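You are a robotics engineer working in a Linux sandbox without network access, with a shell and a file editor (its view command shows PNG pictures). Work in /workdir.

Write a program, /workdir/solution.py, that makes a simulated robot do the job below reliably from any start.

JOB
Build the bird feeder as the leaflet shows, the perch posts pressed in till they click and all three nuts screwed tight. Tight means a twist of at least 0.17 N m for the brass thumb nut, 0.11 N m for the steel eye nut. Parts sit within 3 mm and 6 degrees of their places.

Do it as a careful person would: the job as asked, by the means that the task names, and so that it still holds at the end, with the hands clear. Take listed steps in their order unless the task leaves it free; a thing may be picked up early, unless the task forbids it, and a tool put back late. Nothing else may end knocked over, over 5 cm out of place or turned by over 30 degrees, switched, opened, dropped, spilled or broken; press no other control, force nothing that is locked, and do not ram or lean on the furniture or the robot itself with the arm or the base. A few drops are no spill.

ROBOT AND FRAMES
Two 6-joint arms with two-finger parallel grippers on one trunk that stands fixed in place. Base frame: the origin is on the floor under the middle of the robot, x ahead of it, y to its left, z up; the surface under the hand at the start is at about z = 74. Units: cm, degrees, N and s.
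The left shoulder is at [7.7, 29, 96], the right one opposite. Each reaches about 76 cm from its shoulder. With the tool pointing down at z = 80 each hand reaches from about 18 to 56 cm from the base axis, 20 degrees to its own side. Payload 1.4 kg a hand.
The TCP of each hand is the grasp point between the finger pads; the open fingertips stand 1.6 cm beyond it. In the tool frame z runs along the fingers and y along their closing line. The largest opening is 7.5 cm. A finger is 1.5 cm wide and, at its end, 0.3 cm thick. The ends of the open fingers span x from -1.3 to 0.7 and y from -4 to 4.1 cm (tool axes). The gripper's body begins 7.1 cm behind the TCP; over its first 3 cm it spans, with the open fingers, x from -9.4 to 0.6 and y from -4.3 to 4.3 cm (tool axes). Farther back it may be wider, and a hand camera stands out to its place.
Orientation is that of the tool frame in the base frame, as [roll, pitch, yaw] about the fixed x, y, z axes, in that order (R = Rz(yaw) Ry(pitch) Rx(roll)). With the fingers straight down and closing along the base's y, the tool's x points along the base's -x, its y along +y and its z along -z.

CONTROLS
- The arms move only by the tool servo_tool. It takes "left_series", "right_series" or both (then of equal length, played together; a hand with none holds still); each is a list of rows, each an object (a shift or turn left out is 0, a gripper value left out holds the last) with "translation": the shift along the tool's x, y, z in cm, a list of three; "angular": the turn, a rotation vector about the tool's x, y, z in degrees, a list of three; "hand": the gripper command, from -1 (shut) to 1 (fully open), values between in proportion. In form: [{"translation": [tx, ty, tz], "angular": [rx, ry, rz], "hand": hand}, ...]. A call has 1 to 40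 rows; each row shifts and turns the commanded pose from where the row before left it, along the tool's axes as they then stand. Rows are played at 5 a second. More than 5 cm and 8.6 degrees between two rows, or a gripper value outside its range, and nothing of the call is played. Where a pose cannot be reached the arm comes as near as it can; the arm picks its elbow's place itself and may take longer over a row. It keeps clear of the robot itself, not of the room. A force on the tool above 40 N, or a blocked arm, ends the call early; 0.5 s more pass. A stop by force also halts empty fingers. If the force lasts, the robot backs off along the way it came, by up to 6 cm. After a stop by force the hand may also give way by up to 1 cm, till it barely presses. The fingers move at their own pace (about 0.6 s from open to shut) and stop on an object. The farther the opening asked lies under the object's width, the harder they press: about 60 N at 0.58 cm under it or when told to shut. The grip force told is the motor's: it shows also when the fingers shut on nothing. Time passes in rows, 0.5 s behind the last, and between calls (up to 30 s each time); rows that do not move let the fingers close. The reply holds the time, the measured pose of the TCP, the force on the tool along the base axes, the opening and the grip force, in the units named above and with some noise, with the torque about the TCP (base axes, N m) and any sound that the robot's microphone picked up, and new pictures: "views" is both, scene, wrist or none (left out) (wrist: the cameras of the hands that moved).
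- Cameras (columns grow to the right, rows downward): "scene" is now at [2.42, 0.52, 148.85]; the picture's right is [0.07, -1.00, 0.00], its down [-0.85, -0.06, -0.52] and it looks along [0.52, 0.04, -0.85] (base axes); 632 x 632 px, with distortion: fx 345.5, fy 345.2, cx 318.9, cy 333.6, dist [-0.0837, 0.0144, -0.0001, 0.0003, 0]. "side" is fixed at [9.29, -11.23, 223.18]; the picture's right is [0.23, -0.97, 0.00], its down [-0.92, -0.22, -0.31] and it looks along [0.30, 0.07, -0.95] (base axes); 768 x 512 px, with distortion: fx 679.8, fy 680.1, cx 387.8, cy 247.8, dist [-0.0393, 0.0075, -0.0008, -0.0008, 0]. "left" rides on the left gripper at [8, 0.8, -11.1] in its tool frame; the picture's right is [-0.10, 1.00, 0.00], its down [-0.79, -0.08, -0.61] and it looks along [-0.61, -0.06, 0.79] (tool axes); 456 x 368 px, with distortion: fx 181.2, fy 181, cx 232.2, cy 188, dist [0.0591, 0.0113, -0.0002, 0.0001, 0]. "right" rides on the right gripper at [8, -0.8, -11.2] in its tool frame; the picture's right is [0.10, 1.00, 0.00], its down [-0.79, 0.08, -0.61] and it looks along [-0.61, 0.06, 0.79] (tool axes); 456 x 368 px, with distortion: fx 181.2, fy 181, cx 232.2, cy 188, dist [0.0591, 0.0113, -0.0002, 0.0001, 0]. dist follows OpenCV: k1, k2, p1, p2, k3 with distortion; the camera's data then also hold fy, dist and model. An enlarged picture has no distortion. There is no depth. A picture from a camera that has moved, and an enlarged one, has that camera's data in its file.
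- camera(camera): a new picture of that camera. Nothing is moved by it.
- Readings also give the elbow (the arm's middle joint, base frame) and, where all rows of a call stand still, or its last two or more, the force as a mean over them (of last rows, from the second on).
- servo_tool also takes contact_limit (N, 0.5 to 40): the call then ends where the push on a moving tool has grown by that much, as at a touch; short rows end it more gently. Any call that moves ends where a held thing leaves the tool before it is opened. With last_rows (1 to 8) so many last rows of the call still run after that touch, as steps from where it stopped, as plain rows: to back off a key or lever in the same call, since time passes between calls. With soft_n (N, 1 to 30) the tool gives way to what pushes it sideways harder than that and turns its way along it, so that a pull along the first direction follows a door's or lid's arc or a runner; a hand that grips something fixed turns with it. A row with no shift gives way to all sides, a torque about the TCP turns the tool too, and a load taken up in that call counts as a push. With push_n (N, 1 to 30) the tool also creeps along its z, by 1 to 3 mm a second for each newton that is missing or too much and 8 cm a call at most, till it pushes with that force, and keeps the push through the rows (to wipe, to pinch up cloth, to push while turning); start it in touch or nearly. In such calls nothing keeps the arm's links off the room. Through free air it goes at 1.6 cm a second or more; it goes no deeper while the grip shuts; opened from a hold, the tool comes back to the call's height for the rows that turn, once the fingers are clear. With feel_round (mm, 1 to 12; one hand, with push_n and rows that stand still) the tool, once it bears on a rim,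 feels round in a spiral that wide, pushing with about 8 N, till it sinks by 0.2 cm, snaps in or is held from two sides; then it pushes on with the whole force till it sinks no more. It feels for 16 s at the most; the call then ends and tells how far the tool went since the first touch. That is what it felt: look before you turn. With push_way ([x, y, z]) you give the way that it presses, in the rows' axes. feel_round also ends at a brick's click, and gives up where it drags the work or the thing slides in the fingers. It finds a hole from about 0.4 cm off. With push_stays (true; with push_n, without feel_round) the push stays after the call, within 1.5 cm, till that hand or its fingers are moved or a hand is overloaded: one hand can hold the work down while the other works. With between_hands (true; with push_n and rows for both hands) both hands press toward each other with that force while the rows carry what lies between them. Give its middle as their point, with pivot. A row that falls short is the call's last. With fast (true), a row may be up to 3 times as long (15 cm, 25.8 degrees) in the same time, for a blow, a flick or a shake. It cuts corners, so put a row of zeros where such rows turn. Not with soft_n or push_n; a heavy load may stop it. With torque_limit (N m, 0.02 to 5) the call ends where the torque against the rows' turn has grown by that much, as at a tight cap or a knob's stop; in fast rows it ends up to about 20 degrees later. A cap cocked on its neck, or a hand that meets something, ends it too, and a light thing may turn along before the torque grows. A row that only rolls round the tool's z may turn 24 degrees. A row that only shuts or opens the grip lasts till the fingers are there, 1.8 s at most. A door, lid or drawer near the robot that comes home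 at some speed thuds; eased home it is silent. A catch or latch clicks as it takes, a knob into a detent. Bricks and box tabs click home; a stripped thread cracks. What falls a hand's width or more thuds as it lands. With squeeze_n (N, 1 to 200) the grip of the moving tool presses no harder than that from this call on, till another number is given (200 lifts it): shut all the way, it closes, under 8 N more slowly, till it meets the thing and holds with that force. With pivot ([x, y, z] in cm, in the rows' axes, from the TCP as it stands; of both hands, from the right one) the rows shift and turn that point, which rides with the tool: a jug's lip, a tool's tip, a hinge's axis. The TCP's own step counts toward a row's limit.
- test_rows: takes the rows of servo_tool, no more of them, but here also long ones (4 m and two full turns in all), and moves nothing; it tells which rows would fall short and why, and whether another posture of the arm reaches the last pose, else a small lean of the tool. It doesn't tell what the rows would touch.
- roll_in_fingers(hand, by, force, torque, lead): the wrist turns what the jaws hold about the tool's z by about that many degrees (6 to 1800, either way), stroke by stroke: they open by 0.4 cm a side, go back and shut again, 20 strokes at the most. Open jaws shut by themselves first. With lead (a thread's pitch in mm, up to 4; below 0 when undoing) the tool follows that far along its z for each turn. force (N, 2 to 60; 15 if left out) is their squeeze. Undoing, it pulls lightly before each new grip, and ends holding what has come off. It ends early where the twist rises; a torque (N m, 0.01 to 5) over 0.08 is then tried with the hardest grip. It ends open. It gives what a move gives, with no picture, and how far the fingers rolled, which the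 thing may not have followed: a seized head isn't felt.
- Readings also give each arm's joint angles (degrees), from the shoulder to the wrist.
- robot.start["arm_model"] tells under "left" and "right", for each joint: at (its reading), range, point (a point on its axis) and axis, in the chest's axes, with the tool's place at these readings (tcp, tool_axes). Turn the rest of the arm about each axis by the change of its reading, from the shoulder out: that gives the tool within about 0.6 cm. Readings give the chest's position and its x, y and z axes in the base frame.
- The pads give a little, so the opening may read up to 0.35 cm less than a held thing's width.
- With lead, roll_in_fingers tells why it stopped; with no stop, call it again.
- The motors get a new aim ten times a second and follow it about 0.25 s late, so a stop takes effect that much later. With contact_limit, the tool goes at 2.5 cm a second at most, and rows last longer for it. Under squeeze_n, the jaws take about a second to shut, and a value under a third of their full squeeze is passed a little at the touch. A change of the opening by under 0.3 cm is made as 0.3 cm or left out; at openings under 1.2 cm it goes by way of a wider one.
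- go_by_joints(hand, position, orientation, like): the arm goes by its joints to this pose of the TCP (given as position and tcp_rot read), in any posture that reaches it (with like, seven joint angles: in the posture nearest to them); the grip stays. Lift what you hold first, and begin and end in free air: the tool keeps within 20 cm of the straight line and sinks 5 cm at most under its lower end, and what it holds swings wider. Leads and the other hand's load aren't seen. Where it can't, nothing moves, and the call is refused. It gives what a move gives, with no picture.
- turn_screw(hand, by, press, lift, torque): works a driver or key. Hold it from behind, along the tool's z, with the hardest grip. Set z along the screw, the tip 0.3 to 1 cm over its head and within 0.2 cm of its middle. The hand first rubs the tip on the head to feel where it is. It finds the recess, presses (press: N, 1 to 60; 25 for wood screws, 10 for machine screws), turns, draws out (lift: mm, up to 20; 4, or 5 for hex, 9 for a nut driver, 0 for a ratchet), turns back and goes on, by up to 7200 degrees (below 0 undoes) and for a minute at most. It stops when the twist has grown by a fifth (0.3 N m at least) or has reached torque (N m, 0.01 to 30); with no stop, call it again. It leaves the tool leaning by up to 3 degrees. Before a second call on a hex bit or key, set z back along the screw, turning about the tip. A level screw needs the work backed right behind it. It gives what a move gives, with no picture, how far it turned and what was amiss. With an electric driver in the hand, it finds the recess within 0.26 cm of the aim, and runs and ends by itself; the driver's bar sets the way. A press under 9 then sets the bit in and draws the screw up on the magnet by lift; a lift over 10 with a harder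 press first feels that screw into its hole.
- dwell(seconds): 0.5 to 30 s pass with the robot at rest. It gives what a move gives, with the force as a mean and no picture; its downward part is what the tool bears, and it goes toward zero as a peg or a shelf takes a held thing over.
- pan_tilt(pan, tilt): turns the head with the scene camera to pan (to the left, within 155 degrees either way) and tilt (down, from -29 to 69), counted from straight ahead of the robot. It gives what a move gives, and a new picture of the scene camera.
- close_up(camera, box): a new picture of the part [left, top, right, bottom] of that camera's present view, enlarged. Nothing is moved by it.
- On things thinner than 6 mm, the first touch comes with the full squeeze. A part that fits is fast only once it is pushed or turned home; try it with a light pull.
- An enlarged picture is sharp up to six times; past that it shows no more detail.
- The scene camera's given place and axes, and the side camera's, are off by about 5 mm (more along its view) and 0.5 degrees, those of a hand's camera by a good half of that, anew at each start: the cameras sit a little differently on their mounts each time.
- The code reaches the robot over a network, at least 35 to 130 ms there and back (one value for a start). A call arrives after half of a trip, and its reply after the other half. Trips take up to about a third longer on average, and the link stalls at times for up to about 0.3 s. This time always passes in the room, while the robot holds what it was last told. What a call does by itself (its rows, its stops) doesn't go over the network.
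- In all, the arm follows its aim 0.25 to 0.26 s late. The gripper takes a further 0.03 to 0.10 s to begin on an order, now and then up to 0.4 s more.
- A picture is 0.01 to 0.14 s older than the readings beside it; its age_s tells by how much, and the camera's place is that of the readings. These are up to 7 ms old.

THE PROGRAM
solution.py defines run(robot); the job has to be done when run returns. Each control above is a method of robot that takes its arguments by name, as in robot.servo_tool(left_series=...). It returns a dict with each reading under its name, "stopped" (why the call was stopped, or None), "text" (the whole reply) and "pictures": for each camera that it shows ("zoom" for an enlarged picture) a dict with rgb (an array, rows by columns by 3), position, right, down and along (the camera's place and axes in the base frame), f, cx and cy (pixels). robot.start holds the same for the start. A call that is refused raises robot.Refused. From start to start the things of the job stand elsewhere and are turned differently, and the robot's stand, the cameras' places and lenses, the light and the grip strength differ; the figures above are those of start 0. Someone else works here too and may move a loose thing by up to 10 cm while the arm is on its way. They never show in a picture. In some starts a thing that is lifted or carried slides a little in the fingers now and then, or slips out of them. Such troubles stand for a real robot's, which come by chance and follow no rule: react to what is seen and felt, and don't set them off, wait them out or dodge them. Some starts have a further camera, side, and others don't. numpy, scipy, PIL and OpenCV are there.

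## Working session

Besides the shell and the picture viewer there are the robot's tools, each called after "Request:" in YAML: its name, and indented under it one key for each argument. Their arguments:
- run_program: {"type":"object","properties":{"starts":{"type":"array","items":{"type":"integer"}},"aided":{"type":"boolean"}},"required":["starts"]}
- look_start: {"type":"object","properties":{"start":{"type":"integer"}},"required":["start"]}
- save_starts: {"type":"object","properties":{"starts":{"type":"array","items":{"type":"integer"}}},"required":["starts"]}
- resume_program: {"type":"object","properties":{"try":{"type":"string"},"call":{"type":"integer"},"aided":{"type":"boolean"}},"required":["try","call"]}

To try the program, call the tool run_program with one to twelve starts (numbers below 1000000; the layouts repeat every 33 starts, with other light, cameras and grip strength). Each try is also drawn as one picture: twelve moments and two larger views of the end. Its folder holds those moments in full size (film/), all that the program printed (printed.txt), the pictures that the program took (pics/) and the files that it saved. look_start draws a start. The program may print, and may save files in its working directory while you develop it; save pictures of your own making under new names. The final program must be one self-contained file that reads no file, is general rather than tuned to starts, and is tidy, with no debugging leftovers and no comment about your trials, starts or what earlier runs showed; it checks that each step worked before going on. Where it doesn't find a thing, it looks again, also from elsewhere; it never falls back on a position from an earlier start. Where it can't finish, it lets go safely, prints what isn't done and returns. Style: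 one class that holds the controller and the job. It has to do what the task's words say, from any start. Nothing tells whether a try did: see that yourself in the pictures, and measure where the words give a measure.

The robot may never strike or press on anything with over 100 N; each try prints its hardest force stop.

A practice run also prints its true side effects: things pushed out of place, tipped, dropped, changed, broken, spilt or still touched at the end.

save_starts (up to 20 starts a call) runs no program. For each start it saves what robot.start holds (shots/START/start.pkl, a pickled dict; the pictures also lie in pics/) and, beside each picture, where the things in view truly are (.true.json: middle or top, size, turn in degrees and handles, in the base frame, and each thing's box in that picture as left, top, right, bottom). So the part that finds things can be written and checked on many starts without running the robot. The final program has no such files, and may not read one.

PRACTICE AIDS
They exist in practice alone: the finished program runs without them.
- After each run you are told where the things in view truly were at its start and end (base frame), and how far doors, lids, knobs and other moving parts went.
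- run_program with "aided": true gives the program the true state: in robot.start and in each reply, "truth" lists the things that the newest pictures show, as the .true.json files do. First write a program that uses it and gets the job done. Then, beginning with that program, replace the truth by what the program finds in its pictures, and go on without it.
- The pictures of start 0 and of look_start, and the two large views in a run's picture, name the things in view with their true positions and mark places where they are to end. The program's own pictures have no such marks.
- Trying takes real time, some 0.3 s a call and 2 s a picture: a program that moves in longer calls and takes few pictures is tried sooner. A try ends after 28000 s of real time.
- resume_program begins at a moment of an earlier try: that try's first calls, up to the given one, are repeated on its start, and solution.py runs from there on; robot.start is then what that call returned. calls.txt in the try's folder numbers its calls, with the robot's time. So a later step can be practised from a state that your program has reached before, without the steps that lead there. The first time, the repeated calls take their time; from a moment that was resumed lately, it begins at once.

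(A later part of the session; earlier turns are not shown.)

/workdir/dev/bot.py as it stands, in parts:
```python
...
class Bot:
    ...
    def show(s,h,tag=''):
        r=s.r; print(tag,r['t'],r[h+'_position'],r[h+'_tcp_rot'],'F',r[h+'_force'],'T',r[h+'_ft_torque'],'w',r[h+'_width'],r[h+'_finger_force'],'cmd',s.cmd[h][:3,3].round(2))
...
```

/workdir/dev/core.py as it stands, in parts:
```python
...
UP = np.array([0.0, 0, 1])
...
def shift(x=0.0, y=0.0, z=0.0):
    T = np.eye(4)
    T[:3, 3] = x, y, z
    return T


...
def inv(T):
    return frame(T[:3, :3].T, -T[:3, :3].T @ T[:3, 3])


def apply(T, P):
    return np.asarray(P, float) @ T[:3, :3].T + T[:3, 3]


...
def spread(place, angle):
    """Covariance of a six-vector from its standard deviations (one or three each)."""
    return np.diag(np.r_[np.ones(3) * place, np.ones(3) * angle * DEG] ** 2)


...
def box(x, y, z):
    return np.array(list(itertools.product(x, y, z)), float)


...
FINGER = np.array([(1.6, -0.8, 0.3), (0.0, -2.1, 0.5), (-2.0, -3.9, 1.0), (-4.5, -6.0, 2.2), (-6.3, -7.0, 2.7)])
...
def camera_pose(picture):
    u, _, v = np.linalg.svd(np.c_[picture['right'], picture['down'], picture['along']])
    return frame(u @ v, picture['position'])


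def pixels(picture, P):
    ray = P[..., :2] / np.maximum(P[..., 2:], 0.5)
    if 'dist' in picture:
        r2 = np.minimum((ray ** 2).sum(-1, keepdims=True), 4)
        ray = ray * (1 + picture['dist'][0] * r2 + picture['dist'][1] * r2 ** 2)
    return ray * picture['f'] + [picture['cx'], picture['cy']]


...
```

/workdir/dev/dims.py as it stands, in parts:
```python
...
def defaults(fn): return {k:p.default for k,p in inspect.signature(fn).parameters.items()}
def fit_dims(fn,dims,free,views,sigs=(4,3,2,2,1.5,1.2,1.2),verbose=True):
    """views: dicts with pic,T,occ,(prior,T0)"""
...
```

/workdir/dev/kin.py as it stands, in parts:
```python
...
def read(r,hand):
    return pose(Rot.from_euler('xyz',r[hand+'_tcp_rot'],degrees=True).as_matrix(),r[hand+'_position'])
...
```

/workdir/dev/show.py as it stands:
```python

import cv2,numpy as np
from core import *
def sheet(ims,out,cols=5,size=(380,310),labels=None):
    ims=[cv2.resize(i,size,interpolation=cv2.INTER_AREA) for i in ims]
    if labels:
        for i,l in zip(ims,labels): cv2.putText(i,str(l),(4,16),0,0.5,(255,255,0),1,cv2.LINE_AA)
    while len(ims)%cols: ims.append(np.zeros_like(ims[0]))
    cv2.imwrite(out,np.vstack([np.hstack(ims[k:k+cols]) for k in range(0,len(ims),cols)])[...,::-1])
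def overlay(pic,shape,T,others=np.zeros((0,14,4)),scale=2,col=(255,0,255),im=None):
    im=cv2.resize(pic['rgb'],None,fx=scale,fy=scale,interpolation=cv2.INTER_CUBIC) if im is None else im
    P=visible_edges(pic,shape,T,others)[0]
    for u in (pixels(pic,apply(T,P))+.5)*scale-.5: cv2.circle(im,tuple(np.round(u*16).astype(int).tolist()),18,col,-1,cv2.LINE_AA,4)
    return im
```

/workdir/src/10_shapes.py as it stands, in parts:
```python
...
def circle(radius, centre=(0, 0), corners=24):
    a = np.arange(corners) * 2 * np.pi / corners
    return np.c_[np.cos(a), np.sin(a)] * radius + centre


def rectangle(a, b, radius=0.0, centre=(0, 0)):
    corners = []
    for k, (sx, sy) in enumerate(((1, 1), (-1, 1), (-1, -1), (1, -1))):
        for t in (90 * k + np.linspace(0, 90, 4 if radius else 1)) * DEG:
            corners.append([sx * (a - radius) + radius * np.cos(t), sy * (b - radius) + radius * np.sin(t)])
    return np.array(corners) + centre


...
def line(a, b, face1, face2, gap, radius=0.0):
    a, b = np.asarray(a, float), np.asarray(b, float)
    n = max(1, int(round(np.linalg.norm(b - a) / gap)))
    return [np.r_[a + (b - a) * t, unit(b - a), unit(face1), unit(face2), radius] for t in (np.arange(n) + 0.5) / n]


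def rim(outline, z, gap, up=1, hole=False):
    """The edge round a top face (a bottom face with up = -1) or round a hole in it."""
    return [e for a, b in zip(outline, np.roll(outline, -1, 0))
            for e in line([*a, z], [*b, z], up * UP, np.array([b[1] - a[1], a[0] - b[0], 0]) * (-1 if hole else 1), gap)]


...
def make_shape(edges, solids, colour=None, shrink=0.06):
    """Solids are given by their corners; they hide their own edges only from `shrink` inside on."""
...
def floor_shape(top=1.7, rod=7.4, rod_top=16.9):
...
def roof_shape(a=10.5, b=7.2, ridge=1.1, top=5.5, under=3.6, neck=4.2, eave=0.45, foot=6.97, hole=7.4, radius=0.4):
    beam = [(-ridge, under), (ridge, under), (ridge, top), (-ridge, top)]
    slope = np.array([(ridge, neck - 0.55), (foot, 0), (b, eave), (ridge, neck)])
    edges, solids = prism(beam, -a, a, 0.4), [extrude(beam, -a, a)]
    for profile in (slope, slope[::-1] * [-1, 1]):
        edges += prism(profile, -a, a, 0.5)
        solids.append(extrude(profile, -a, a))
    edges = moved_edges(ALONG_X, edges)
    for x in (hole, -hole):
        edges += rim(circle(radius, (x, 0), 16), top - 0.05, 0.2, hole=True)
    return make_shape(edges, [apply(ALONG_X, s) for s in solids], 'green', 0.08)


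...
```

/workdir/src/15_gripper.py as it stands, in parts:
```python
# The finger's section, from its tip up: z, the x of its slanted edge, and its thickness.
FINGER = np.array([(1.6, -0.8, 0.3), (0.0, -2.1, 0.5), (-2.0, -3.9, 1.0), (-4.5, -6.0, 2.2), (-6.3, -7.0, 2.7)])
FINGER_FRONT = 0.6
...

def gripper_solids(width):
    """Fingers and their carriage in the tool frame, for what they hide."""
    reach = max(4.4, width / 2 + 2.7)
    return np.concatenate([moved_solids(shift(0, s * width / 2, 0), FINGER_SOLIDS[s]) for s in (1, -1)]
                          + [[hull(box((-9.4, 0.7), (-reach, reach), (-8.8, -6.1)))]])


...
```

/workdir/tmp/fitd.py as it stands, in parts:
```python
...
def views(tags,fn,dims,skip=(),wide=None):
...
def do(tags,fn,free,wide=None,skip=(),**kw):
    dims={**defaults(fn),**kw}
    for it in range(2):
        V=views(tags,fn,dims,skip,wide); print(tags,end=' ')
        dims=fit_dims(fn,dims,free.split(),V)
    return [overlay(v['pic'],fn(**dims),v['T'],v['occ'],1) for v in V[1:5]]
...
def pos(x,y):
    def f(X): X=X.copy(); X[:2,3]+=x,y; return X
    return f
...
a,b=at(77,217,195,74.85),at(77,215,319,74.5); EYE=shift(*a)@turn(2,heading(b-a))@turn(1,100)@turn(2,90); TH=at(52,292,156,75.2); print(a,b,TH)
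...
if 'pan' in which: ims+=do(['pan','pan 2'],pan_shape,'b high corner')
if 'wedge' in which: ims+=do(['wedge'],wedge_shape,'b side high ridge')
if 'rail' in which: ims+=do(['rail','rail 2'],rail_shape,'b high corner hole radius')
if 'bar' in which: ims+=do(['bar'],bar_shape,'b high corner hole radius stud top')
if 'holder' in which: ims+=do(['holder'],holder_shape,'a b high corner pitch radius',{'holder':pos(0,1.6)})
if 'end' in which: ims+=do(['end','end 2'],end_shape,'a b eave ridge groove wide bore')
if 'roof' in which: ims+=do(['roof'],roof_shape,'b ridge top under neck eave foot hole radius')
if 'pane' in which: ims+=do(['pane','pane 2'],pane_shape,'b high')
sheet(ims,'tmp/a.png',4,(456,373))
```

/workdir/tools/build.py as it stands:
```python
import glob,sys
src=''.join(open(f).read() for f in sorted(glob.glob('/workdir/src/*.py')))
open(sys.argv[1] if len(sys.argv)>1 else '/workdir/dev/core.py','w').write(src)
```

View /workdir/tmp/a.png

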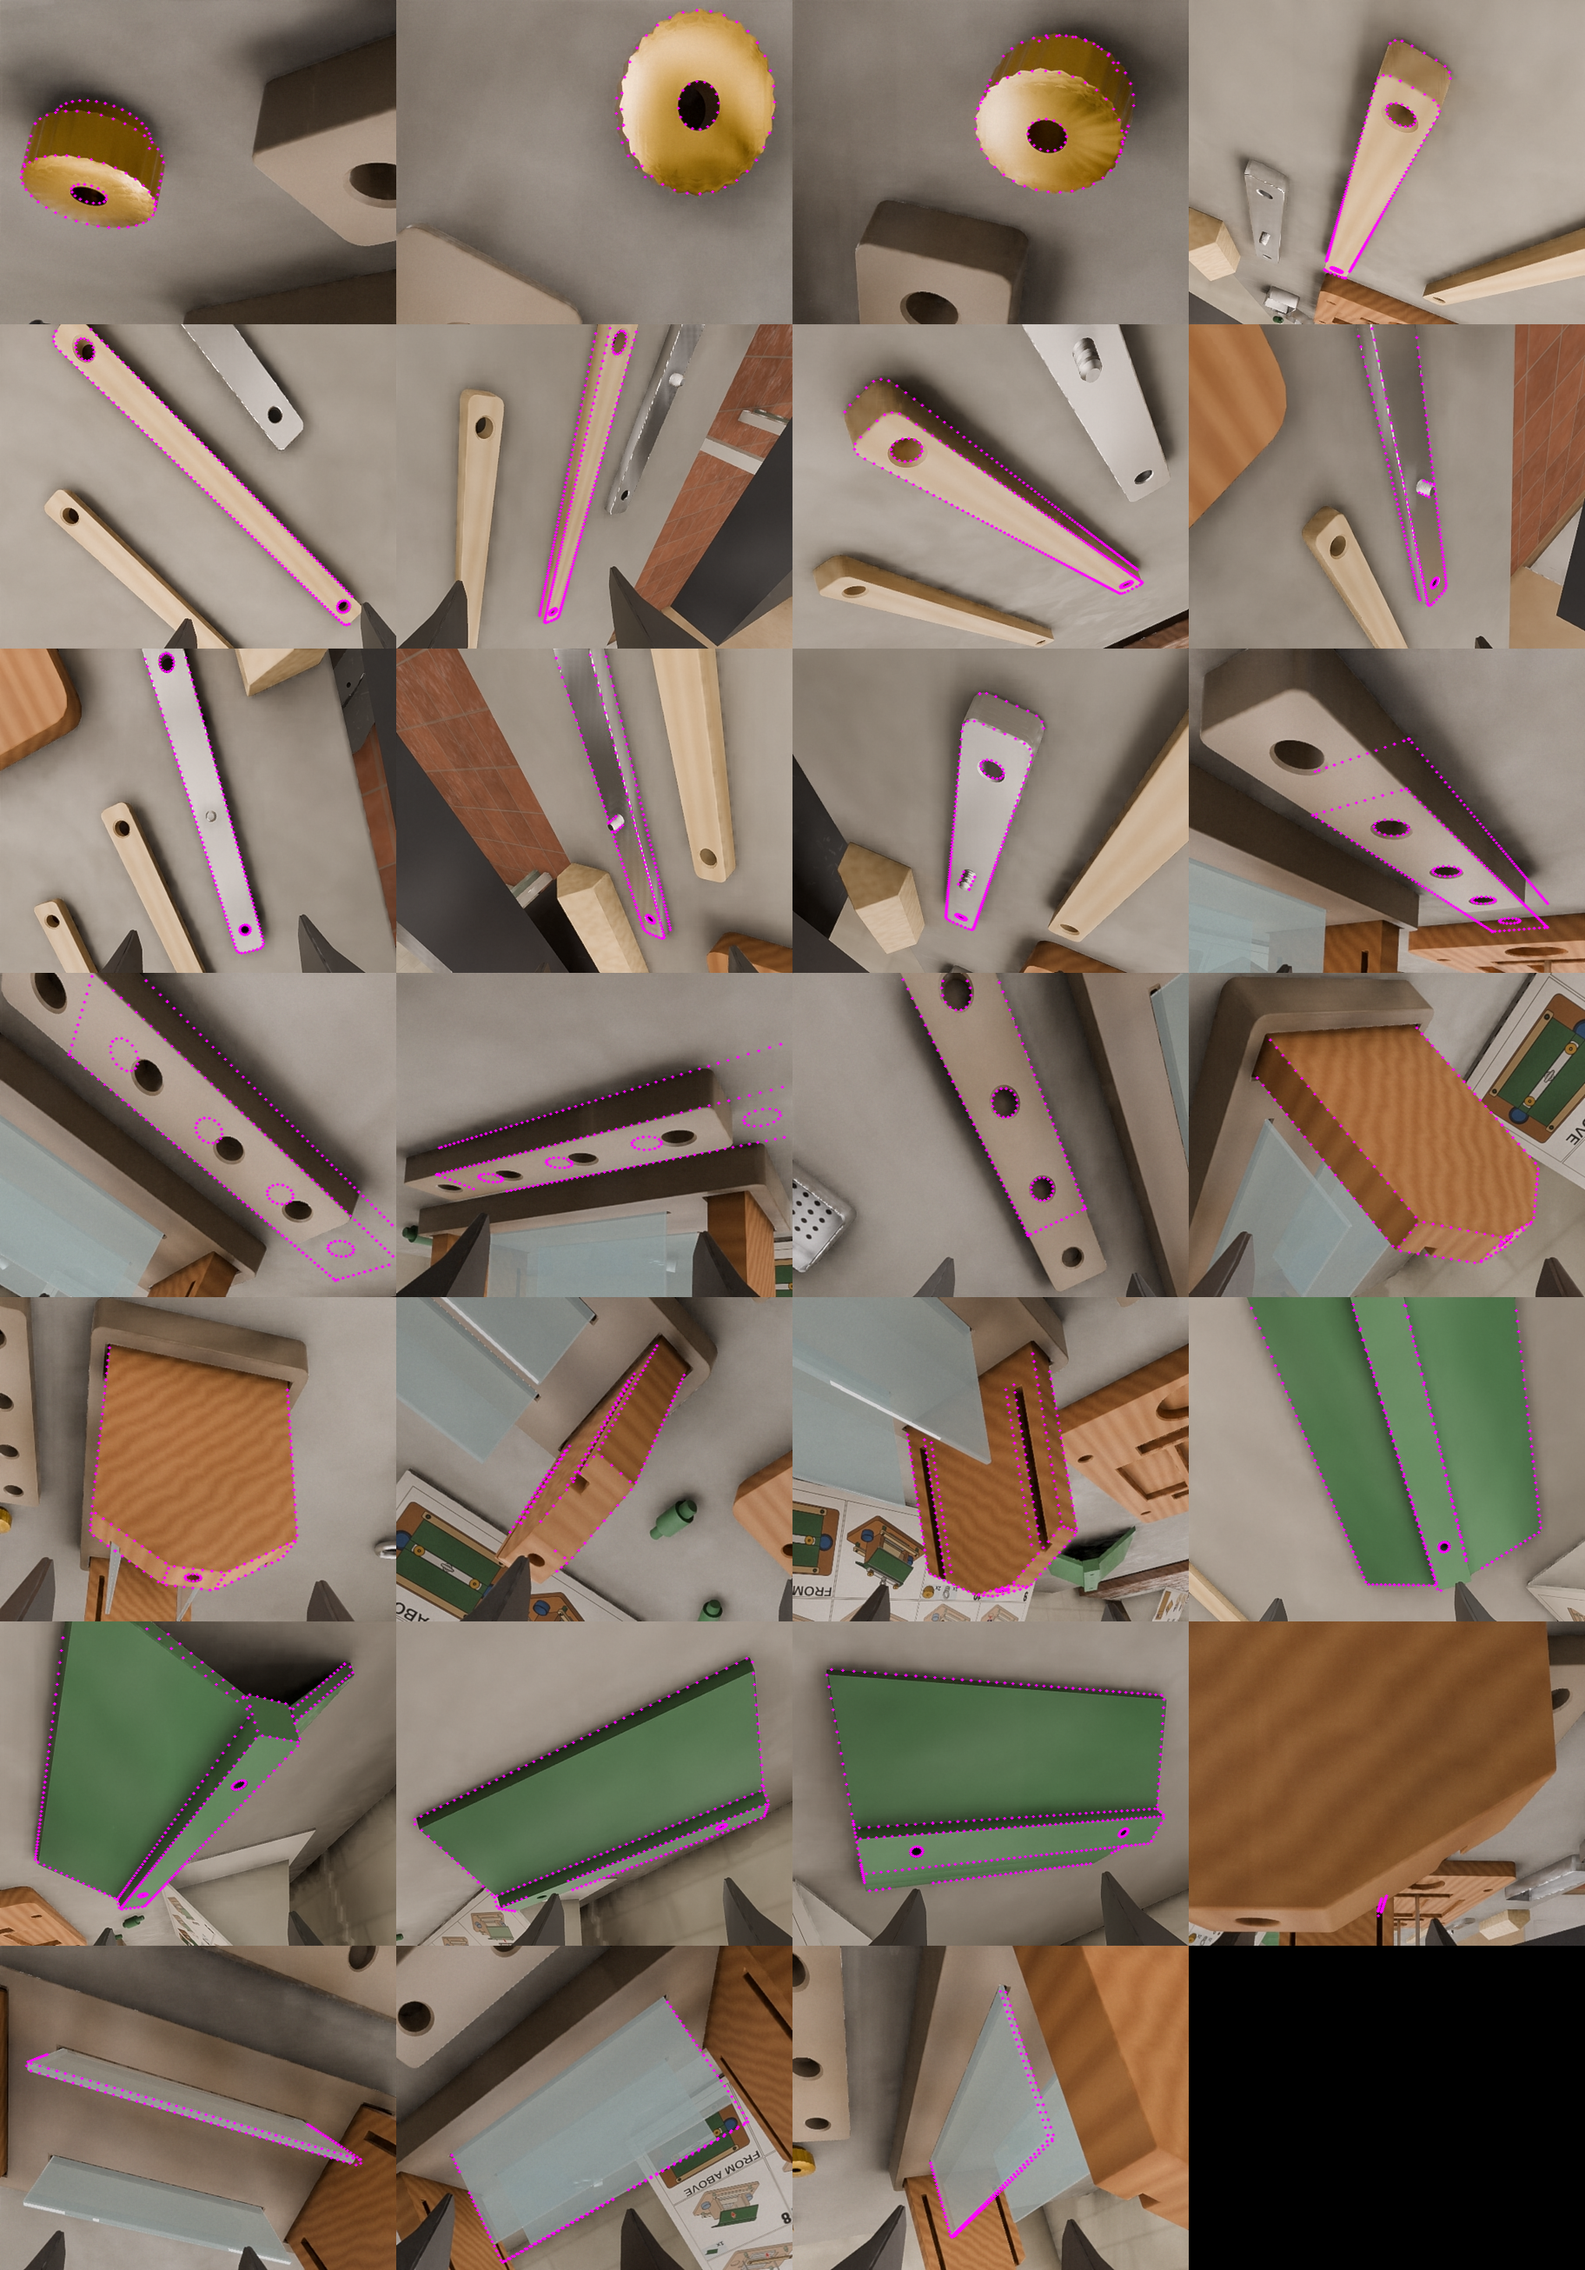

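```bash
cd /workdir && sed -i 's/def thumb_shape(.*/def thumb_shape(hub=0.9, outer=1.23, low=0.48, high=1.38, hole=0.33):/; s/def rail_shape(.*/def rail_shape(a=11.3, b=0.9, high=0.97, corner=0.4, hole=10.0, radius=0.45):/; s/def bar_shape(.*/def bar_shape(a=9.0, b=0.99, high=0.79, corner=0.4, hole=7.4, radius=0.365, stud=0.29, top=1.6):/; s/def end_shape(.*/def end_shape(a=0.895, b=4.47, eave=10.42, high=12.5, ridge=1.18, groove=3.35, wide=0.22, stop=3.0, bore=0.355):/; s/def roof_shape(.*/def roof_shape(a=10.5, b=7.2, ridge=1.2, top=5.45, under=3.75, neck=4.4, eave=0.5, foot=6.9, hole=7.4, radius=0.36):/; s/def holder_shape(.*/def holder_shape(a=7.9, b=1.6, high=1.4, corner=0.4, pitch=4.0, radius=0.56):/' src/10_shapes.py && python3 tools/build.py && python3 - <<'EOF'
s=open('tmp/fitd.py').read()
s=s.replace("{'holder':pos(0,1.6)}","{'holder':pos(-.5,-1.6)}").replace("'b ridge top under neck eave foot hole radius'","'b ridge top under neck eave foot'")
s=s.replace("sheet(ims,'tmp/a.png',4,(456,373))","""
if 'rack' in which:
    for l in L:
        if l['tag'] in('end','pane','holder') and l['pic']['camera']!='scene': l['tag']='rack'
    ims+=do(['rack'],rack_shape,'a b high corner',{'rack':pos(0,0)},a=12.5,b=5.6)
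sheet(ims,'tmp/a.png',4,(456,373))""")
open('tmp/fitd.py','w').write(s)
EOF
rm tmp/a.png; python3 tmp/fitd.py holder end roof rack 2>&1 | tail -14
```

```text
[ 69.10421334 -34.87405444  74.85      ] [ 68.35036391 -37.23381257  74.5       ] [ 35.12690516 -41.10602763  75.2       ]
['holder'] score [0.81 0.76 0.85 0.83 0.88] a=7.950(0.028) b=1.689(0.008) high=1.338(0.011) corner=0.396(0.033) pitch=4.176(0.015) radius=0.581(0.005)
['holder'] score [0.81 0.76 0.85 0.83 0.88] a=7.996(0.028) b=1.699(0.008) high=1.347(0.011) corner=0.398(0.033) pitch=4.201(0.015) radius=0.585(0.005)
['end', 'end 2'] score [0.8  0.82 0.8  0.83 0.84 0.81 0.79 0.86] a=0.891(0.003) b=4.462(0.013) eave=10.423(0.013) ridge=1.179(0.010) groove=3.391(0.012) wide=0.212(0.005) bore=0.354(0.007)
['end', 'end 2'] score [0.8  0.82 0.8  0.83 0.84 0.81 0.79 0.86] a=0.891(0.003) b=4.462(0.013) eave=10.423(0.013) ridge=1.179(0.010) groove=3.391(0.012) wide=0.212(0.005) bore=0.354(0.007)
['roof'] score [0.74 0.78 0.69 0.72 0.75 0.82] b=7.359(0.014) ridge=1.215(0.006) top=5.435(0.057) under=3.517(0.067) neck=4.446(0.058) eave=0.401(0.060) foot=6.777(0.095)
['roof'] score [0.75 0.78 0.72 0.76 0.76 0.81] b=7.367(0.014) ridge=1.213(0.006) top=5.446(0.056) under=3.599(0.064) neck=4.469(0.057) eave=0.392(0.058) foot=6.867(0.092)
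['rack'] score [0.71 0.81 0.82 0.78 0.75 0.73 0.78 0.65 0.71 0.7  0.73 0.81 0.85 0.68] a=12.475(0.036) b=5.430(0.018) high=1.960(0.010) corner=0.563(0.028)
['rack'] score [0.71 0.81 0.82 0.79 0.75 0.73 0.78 0.65 0.71 0.71 0.73 0.8  0.86 0.69] a=12.463(0.036) b=5.408(0.018) high=1.948(0.010) corner=0.562(0.028)
```

View /workdir/tmp/a.png

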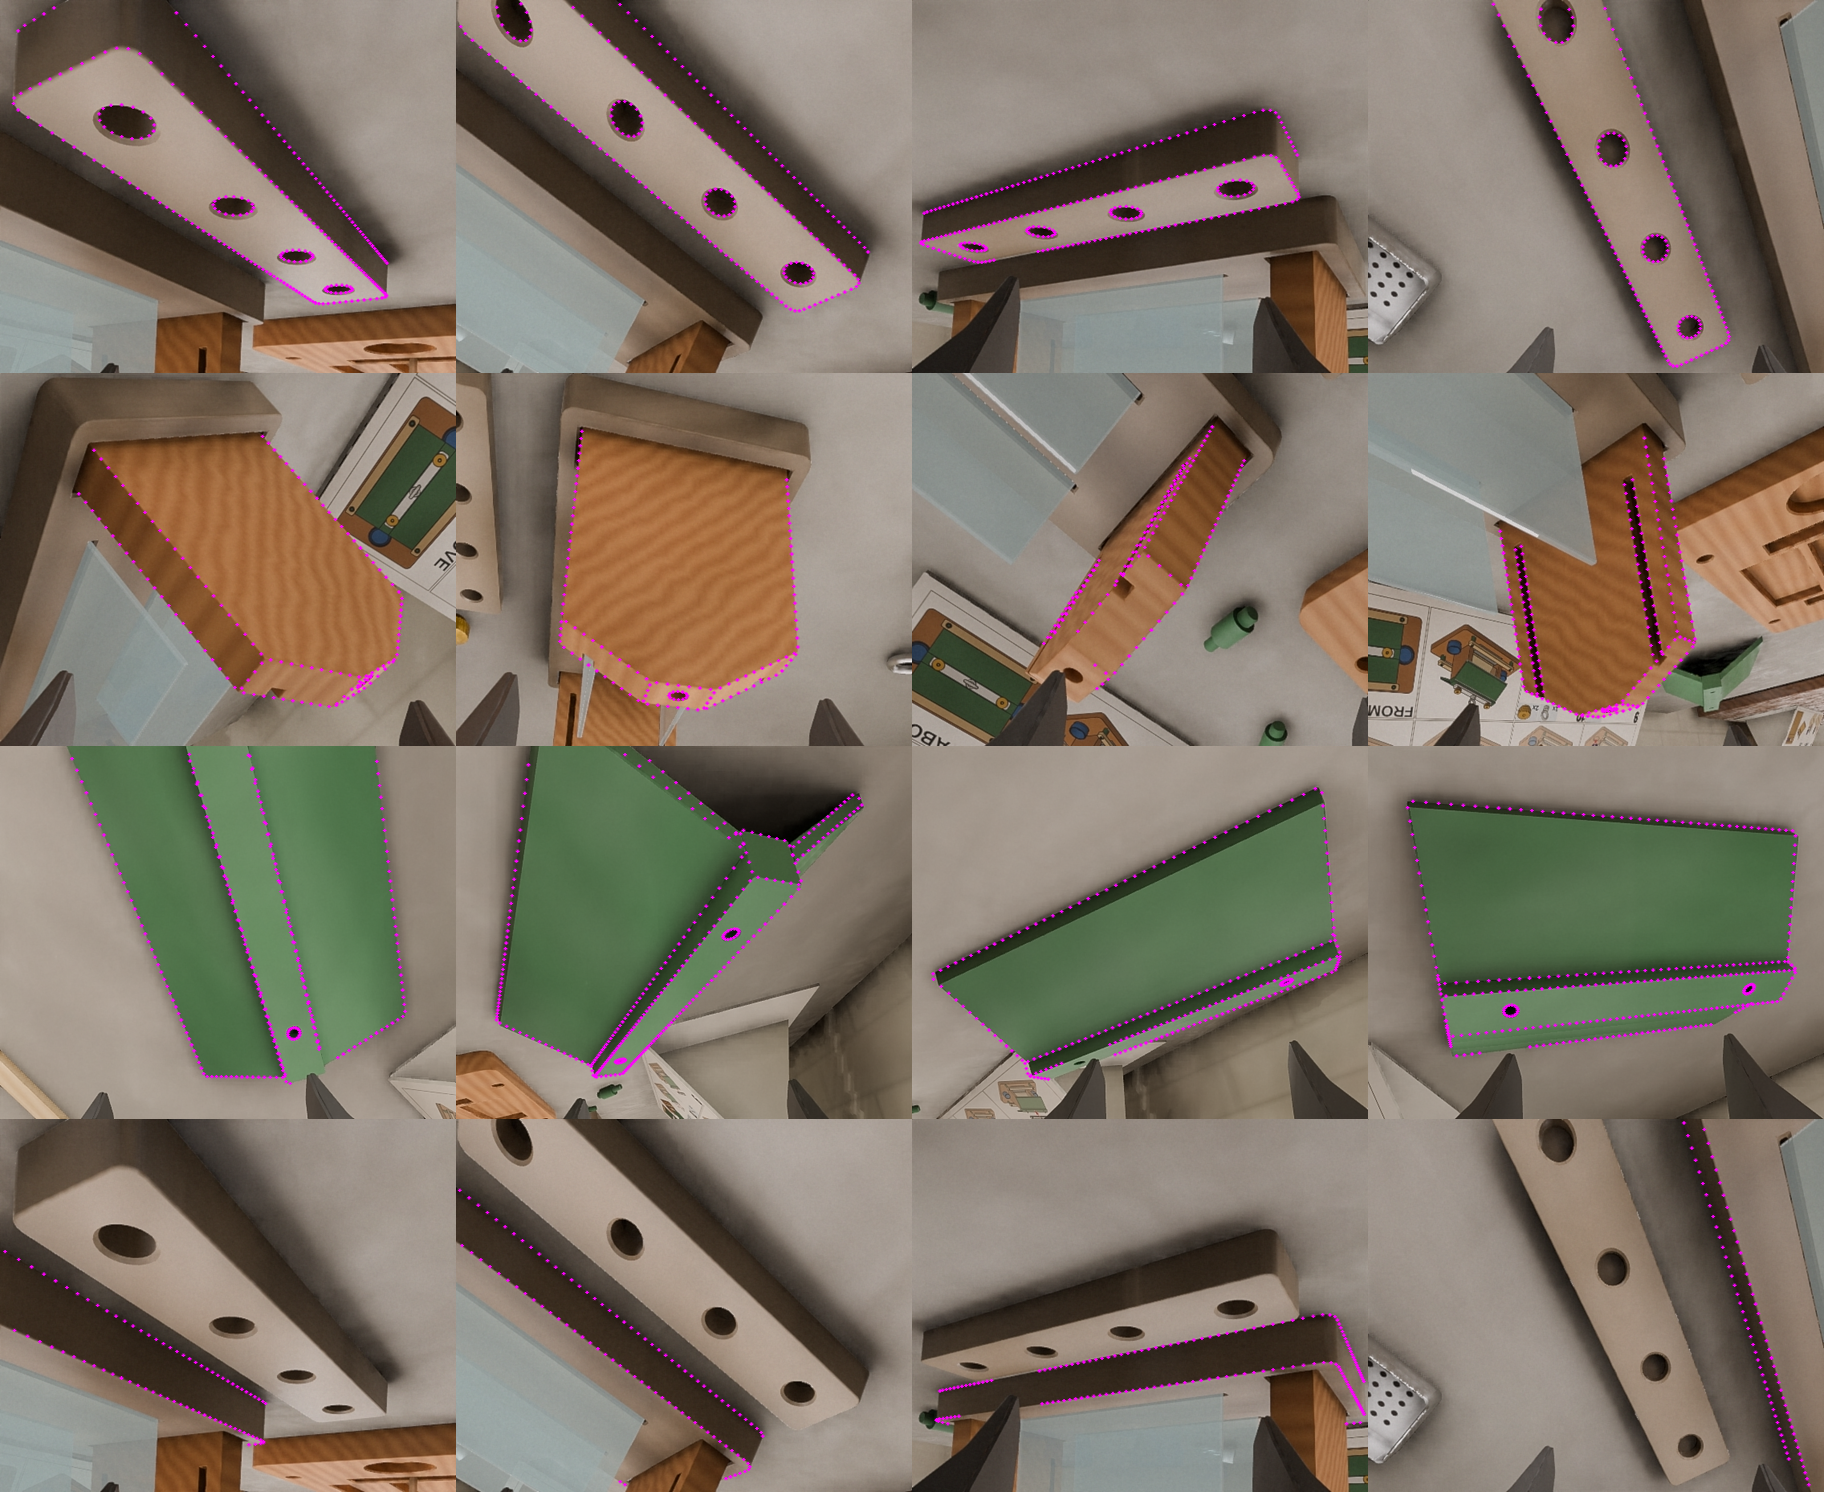

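```bash
cd /workdir && sed -i 's/def end_shape(.*/def end_shape(a=0.895, b=4.47, eave=10.42, high=12.5, ridge=1.18, groove=3.39, wide=0.21, stop=3.0, bore=0.355):/; s/def roof_shape(.*/def roof_shape(a=10.5, b=7.1, ridge=1.2, top=5.45, under=3.7, neck=4.45, eave=0.6, foot=7.15, hole=7.4, radius=0.36):/; s/def holder_shape(.*/def holder_shape(a=8.0, b=1.7, high=1.38, corner=0.4, pitch=4.2, radius=0.585):/; s/def rack_shape(.*/def rack_shape(a=12.46, b=5.41, high=1.98, corner=0.58):/' src/10_shapes.py && python3 tools/build.py && python3 tmp/fitd.py roof 2>&1 | tail -2; cp tmp/a.png tmp/b.png
cat >> tmp/fitd.py <<'EOF'
if 'depth' in which:
    def fl(top=1.7,d1=1.0,d2=1.0,d3=1.0,d4=1.0):
        S=floor_shape(top); E=[]
        for s in (1,-1):
            for o,d in ((rectangle(5.81,2.08),d1),(rectangle(5.81, 2.12, 0, (0, 4.9 * s)),d2),(rectangle(0.98, 4.57, 0, (7.4 * s, 0)),d3),(circle(2.18, (11.8 * s, 0)),d4)):
                e=np.array(rim(o,top-d,0.5,hole=True)); e[:,6:9]=e[:,9:12]; E.append(e)
        S['edges']=np.vstack([S['edges']]+E); S['solids']=S['solids'][1:]; return S
    V=views(['floor'],floor_shape,{})
    for d in (0.6,0.8,1.0,1.2): fit_dims(fl,dict(top=1.7,d1=d,d2=d,d3=d,d4=d),['d1','d2','d3','d4'],V,(1.5,1.2,1,1,1,1))
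EOF
python3 tmp/fitd.py wedge depth 2>&1 | tail -4 | cut -c1-250
```

```text
['roof'] score [0.81 0.79 0.78 0.89 0.81 0.83] b=7.198(0.013) ridge=1.208(0.006) top=5.501(0.025) under=3.682(0.043) neck=4.491(0.027) eave=0.783(0.022) foot=7.169(0.017)
['roof'] score [0.81 0.79 0.78 0.89 0.81 0.83] b=7.198(0.013) ridge=1.208(0.006) top=5.500(0.025) under=3.682(0.043) neck=4.491(0.027) eave=0.783(0.022) foot=7.169(0.017)
  File "/workdir/dev/dims.py", line 11, in fit_dims
    a=fn(**{**dims,k:dims[k]+eps})
                     ~~~~^^^
KeyError: 'ridge'
```

View /workdir/tmp/b.png

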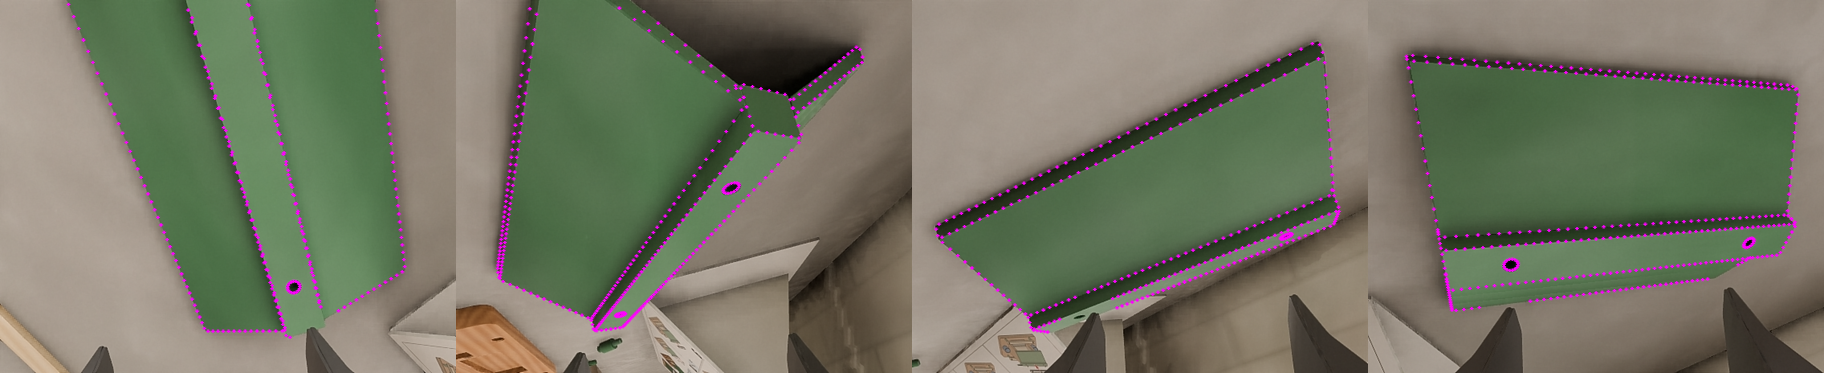

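```bash
cd /workdir && python3 - <<'EOF'
s=open('src/10_shapes.py').read()
import re
s=re.sub(r"def roof_shape\(.*","def roof_shape(a=10.5, b=7.2, ridge=1.2, top=5.5, under=3.7, thick=0.79, hole=7.4, radius=0.36):",s)
s=s.replace("slope = np.array([(ridge, neck - 0.55), (foot, 0), (b, eave), (ridge, neck)])","slope = np.array([(ridge, under), (b, 0), (b, thick), (ridge, under + thick)])")
open('src/10_shapes.py','w').write(s)
EOF
python3 tools/build.py; sed -i "s/'b side high ridge'/'b side high'/" tmp/fitd.py; python3 tmp/fitd.py wedge depth 2>&1 | tail -4 | cut -c60-250
cat > tmp/t.py <<'EOF'
import sys; sys.path.insert(0,'dev')
from show import *
import pickle
L=[l for l in pickle.load(open('runs/008_start1/log.pkl','rb')) if l['tag']=='finger']
ims=[]
for k in (0,2,8,1,3,9):
    l=L[k]; p=l['pic']; w=l['width']['left']; V=inv(camera_pose(p))@l['reading']['left']; print(w)
    im=cv2.resize((255*(p['rgb']/255.)**0.55).astype(np.uint8),None,fx=1.4,fy=1.4)
    for s in(1,-1):
        for pts,c in (([(0.6,s*w/2,z) for z,b,t in FINGER],(255,0,0)),([(0.6,s*(w/2+t),z) for z,b,t in FINGER],(0,255,0)),([(b,s*w/2,z) for z,b,t in FINGER],(0,0,255))):
            uv=pixels(p,apply(V,pts))*1.4
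            cv2.polylines(im,[uv.astype(np.int32)],False,c,1)
            for u in uv: cv2.circle(im,(int(u[0]),int(u[1])),3,c,1)
    ims.append(im)
sheet(ims,'tmp/a.png',3,(638,522))
EOF
python3 tmp/t.py
```

```text
81 0.85 0.78] d1=0.817(0.021) d2=0.804(0.021) d3=0.802(0.023) d4=0.793(0.029)
81 0.85 0.78] d1=0.817(0.021) d2=0.804(0.021) d3=0.802(0.023) d4=0.794(0.029)
81 0.85 0.78] d1=0.817(0.021) d2=0.805(0.021) d3=0.803(0.023) d4=0.794(0.029)
81 0.85 0.78] d1=0.818(0.021) d2=0.806(0.021) d3=0.805(0.023) d4=0.795(0.029)
7.5
7.5
2.0
7.5
7.5
2.0
```

View /workdir/tmp/a.png

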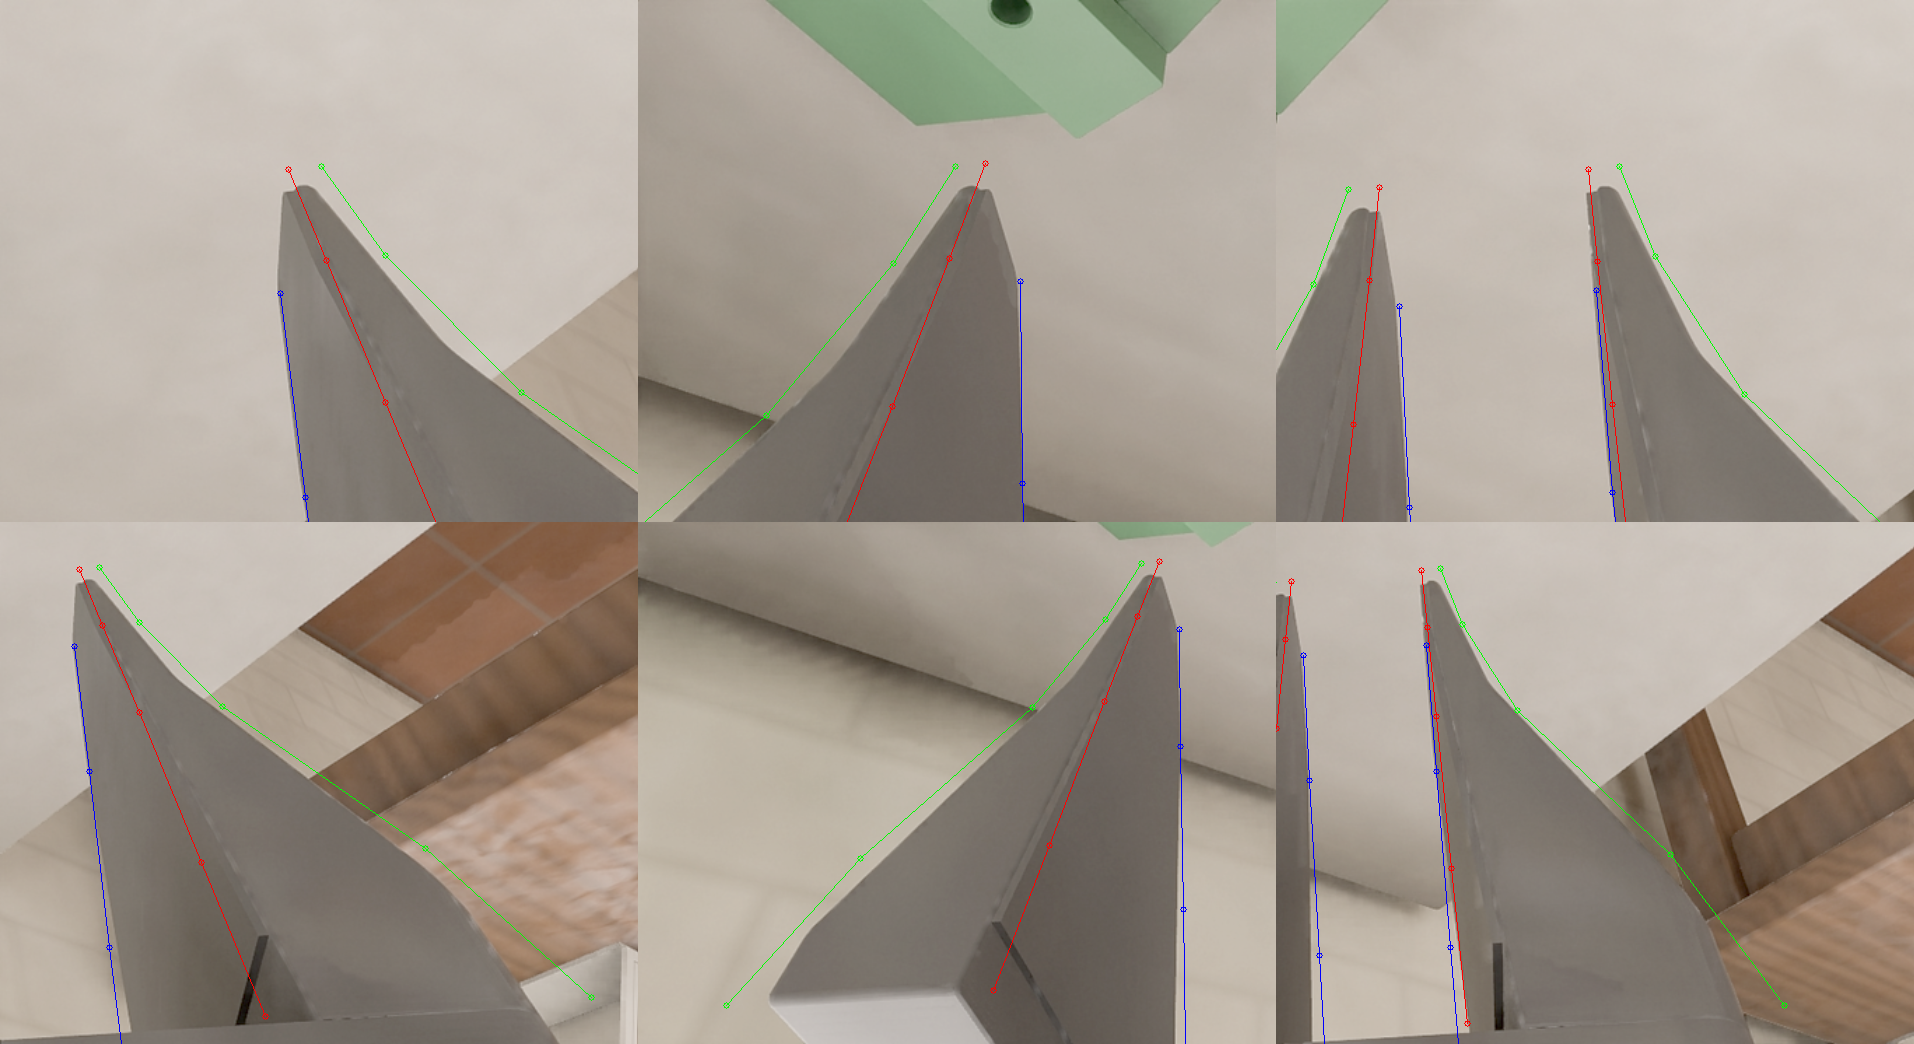

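```bash
cd /workdir && cat > tmp/t.py <<'EOF'
import sys; sys.path.insert(0,'dev')
from show import *
from dims import *
import pickle
L=[l for l in pickle.load(open('runs/008_start1/log.pkl','rb')) if l['tag']=='finger']
Z=np.zeros(3)
def fn(dx=-.1,dy=0,dz=-.05,back=-0.7,back2=-3.8,pad=0.0,t0=0.27,t1=0.7,zk=-1.3,t2=2.15,x1=0.6,x2=0.6):
    E=[]
    for s in(1,-1):
        I=(0,-s,0);O=(0,s,0)
        E+=line((0.5,s*pad,1.6),(back,s*pad,1.6),I,(0,s*.3,1),0.12)+line((back,s*pad,1.5),(back2,s*pad,-2),I,(-1,0,1),0.2)
        E+=line((0.6,s*t0,1.5),(x1,s*t1,zk),(1,0,0),(-1,s*.3,0),0.2)+line((x1,s*t1,zk-.01),(x2,s*t2,-4.3),(1,0,0),(-1,s*.3,0),0.2)
        E+=line((0.6,s*0.06,1.6),(0.6,s*0.22,1.6),(1,0,0),(0,0,1),0.04)
    S=make_shape(E,[box((50,51),(0,1),(0,1))]); S['edges'][:,:3]+=dx,dy,dz; return S
V=[]
for k,l in enumerate(L):
    p=l['pic']; w=l['width']['left']; T=inv(camera_pose(p))@l['reading']['left']; s=1 if k%4<2 else -1
    X=T@shift(0,s*w/2,0)
    V.append(dict(pic=p,T=X,T0=X,prior=spread(.002,.005),s=s,occ=np.zeros((0,14,4))))
import dims
ve=dims.visible_edges
def vis(p,m,T,occ):
    P,n,o,i=ve(p,m,T,occ); s=[v['s'] for v in V if v['pic'] is p][0]; k=(i<len(m['edges'])//2)==(s==1)
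    return P[k],n[k],o[k],i[k]
dims.visible_edges=vis
d=defaults(fn)
d=fit_dims(fn,d,'dx dy dz'.split(),V,(8,6,4,3))
d=fit_dims(fn,d,'dx dy dz back back2 t0 t1 t2 zk x1 x2'.split(),V,(6,4,3,2,2,1.5,1.2,1.2))
import show; show.visible_edges=vis
sheet([overlay(v['pic'],fn(**d),v['T'],scale=1) for v in V[:4]+V[8:]],'tmp/a.png',4,(456,373))
EOF
python3 tmp/t.py
```

```text
score [0.72 0.76 0.78 0.77 0.74 0.79 0.81 0.78 0.68 0.76 0.79 0.76] dx=-0.122(0.003) dy=-0.020(0.001) dz=-0.077(0.006)
score [0.66 0.71 0.69 0.82 0.83 0.76 0.78 0.82 0.88 0.89 0.8  0.78] dx=-0.211(0.006) dy=-0.029(0.001) dz=-0.006(0.009) back=-0.752(0.021) back2=-3.279(0.032) t0=0.288(0.004) t1=0.763(0.008) t2=2.170(0.022) zk=-1.045(0.026) x1=0.568(0.015) x2=0.528(0.023)
```

View /workdir/tmp/a.png

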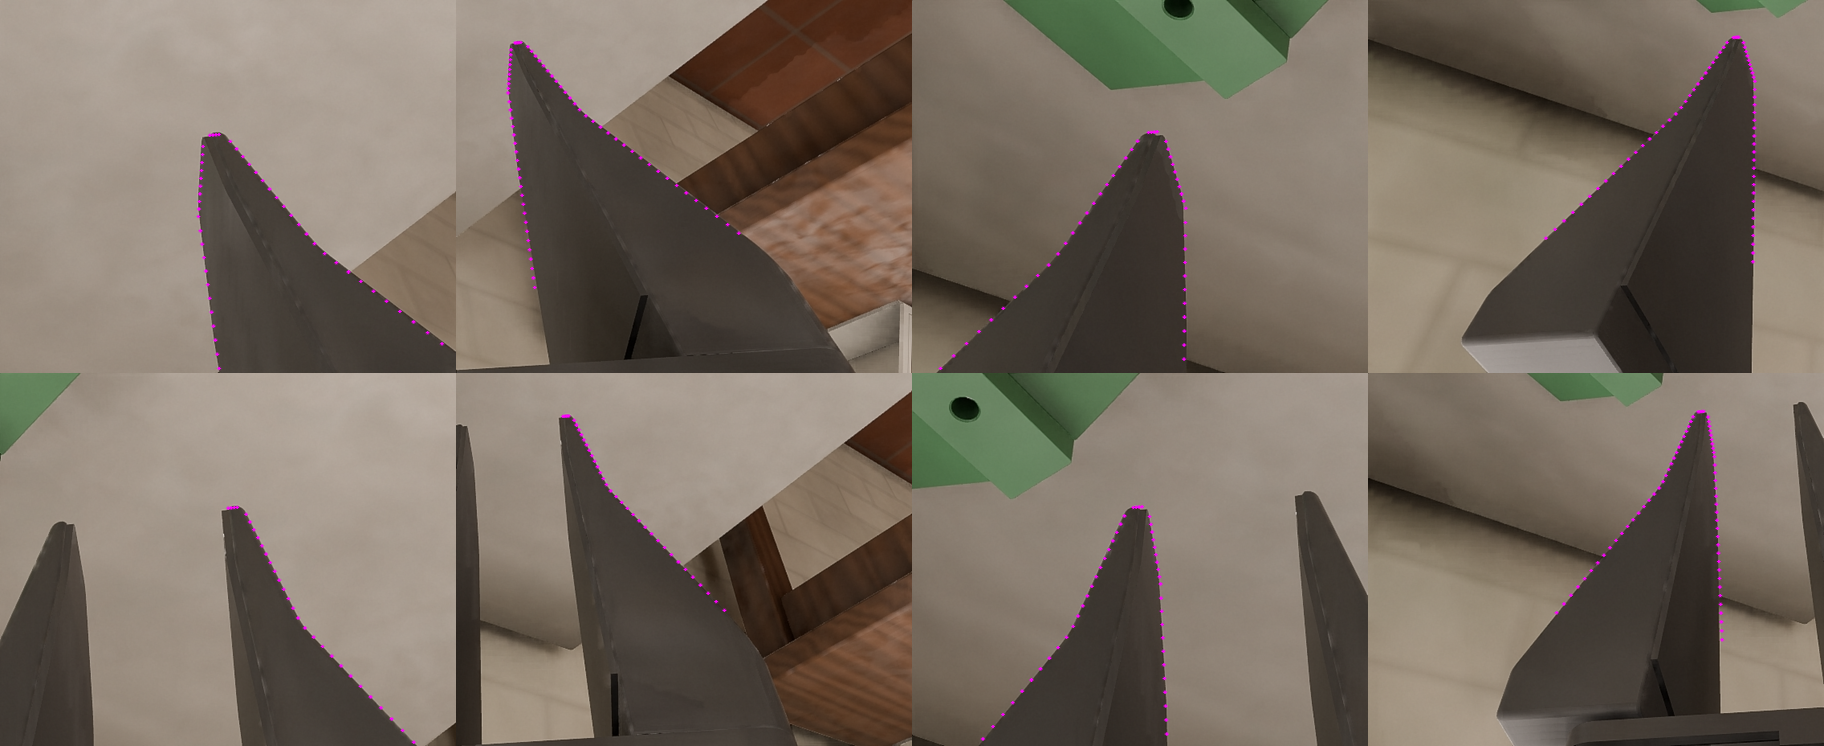

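```bash
cd /workdir
python3 - <<'EOF'
s=open('src/15_gripper.py').read()
s=s.replace("np.array([(1.6, -0.8, 0.3), (0.0, -2.1, 0.5), (-2.0, -3.9, 1.0), (-4.5, -6.0, 2.2), (-6.3, -7.0, 2.7)])","np.array([(1.6, -0.8, 0.29), (0.0, -2.0, 0.58), (-1.05, -2.9, 0.76), (-4.3, -5.8, 2.17), (-6.3, -7.0, 2.7)])")
s=s.replace('''def gripper_solids(width):''','''def fingers_shape(width=7.5):
    """The outline of the fingers as the hand's camera sees it."""
    edges = []
    for s in (1, -1):
        pad = np.array([(0.5, 0, 1.6), (-0.75, 0, 1.55), (-3.28, 0, -2)]) + [0, s * width / 2, 0]
        back = np.array([(0.6, 0.29, 1.5), (0.57, 0.76, -1.05), (0.53, 2.17, -4.3)]) * [1, s, 1] + [0, s * width / 2, 0]
        for k in (0, 1):
            edges += line(pad[k], pad[k + 1], (0, -s, 0), (-k, 0.3 * s, 1), 0.15)
            edges += line(back[k], back[k + 1], (1, 0, 0), (-1, 0.3 * s, 0), 0.2)
        edges += line((0.6, s * (width / 2 + 0.06), 1.6), (0.6, s * (width / 2 + 0.22), 1.6), (1, 0, 0), UP, 0.04)
    return make_shape(edges, [box((-9.4, 0.6), (-4.3, 4.3), (-8.7, -7.1))])


def gripper_solids(width):''')
open('src/15_gripper.py','w').write(s)
import pickle,sys
sys.path.insert(0,'dev')
from show import *
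ims=[]
for s in range(10):
    L=pickle.load(open(f'runs/005_start{s}/log.pkl','rb')); ims.append(L[0]['pic']['rgb'][130:480])
sheet(ims,'tmp/a.png',3,(632,350),range(10))
EOF
python3 tools/build.py
```

```text
(no output)
```

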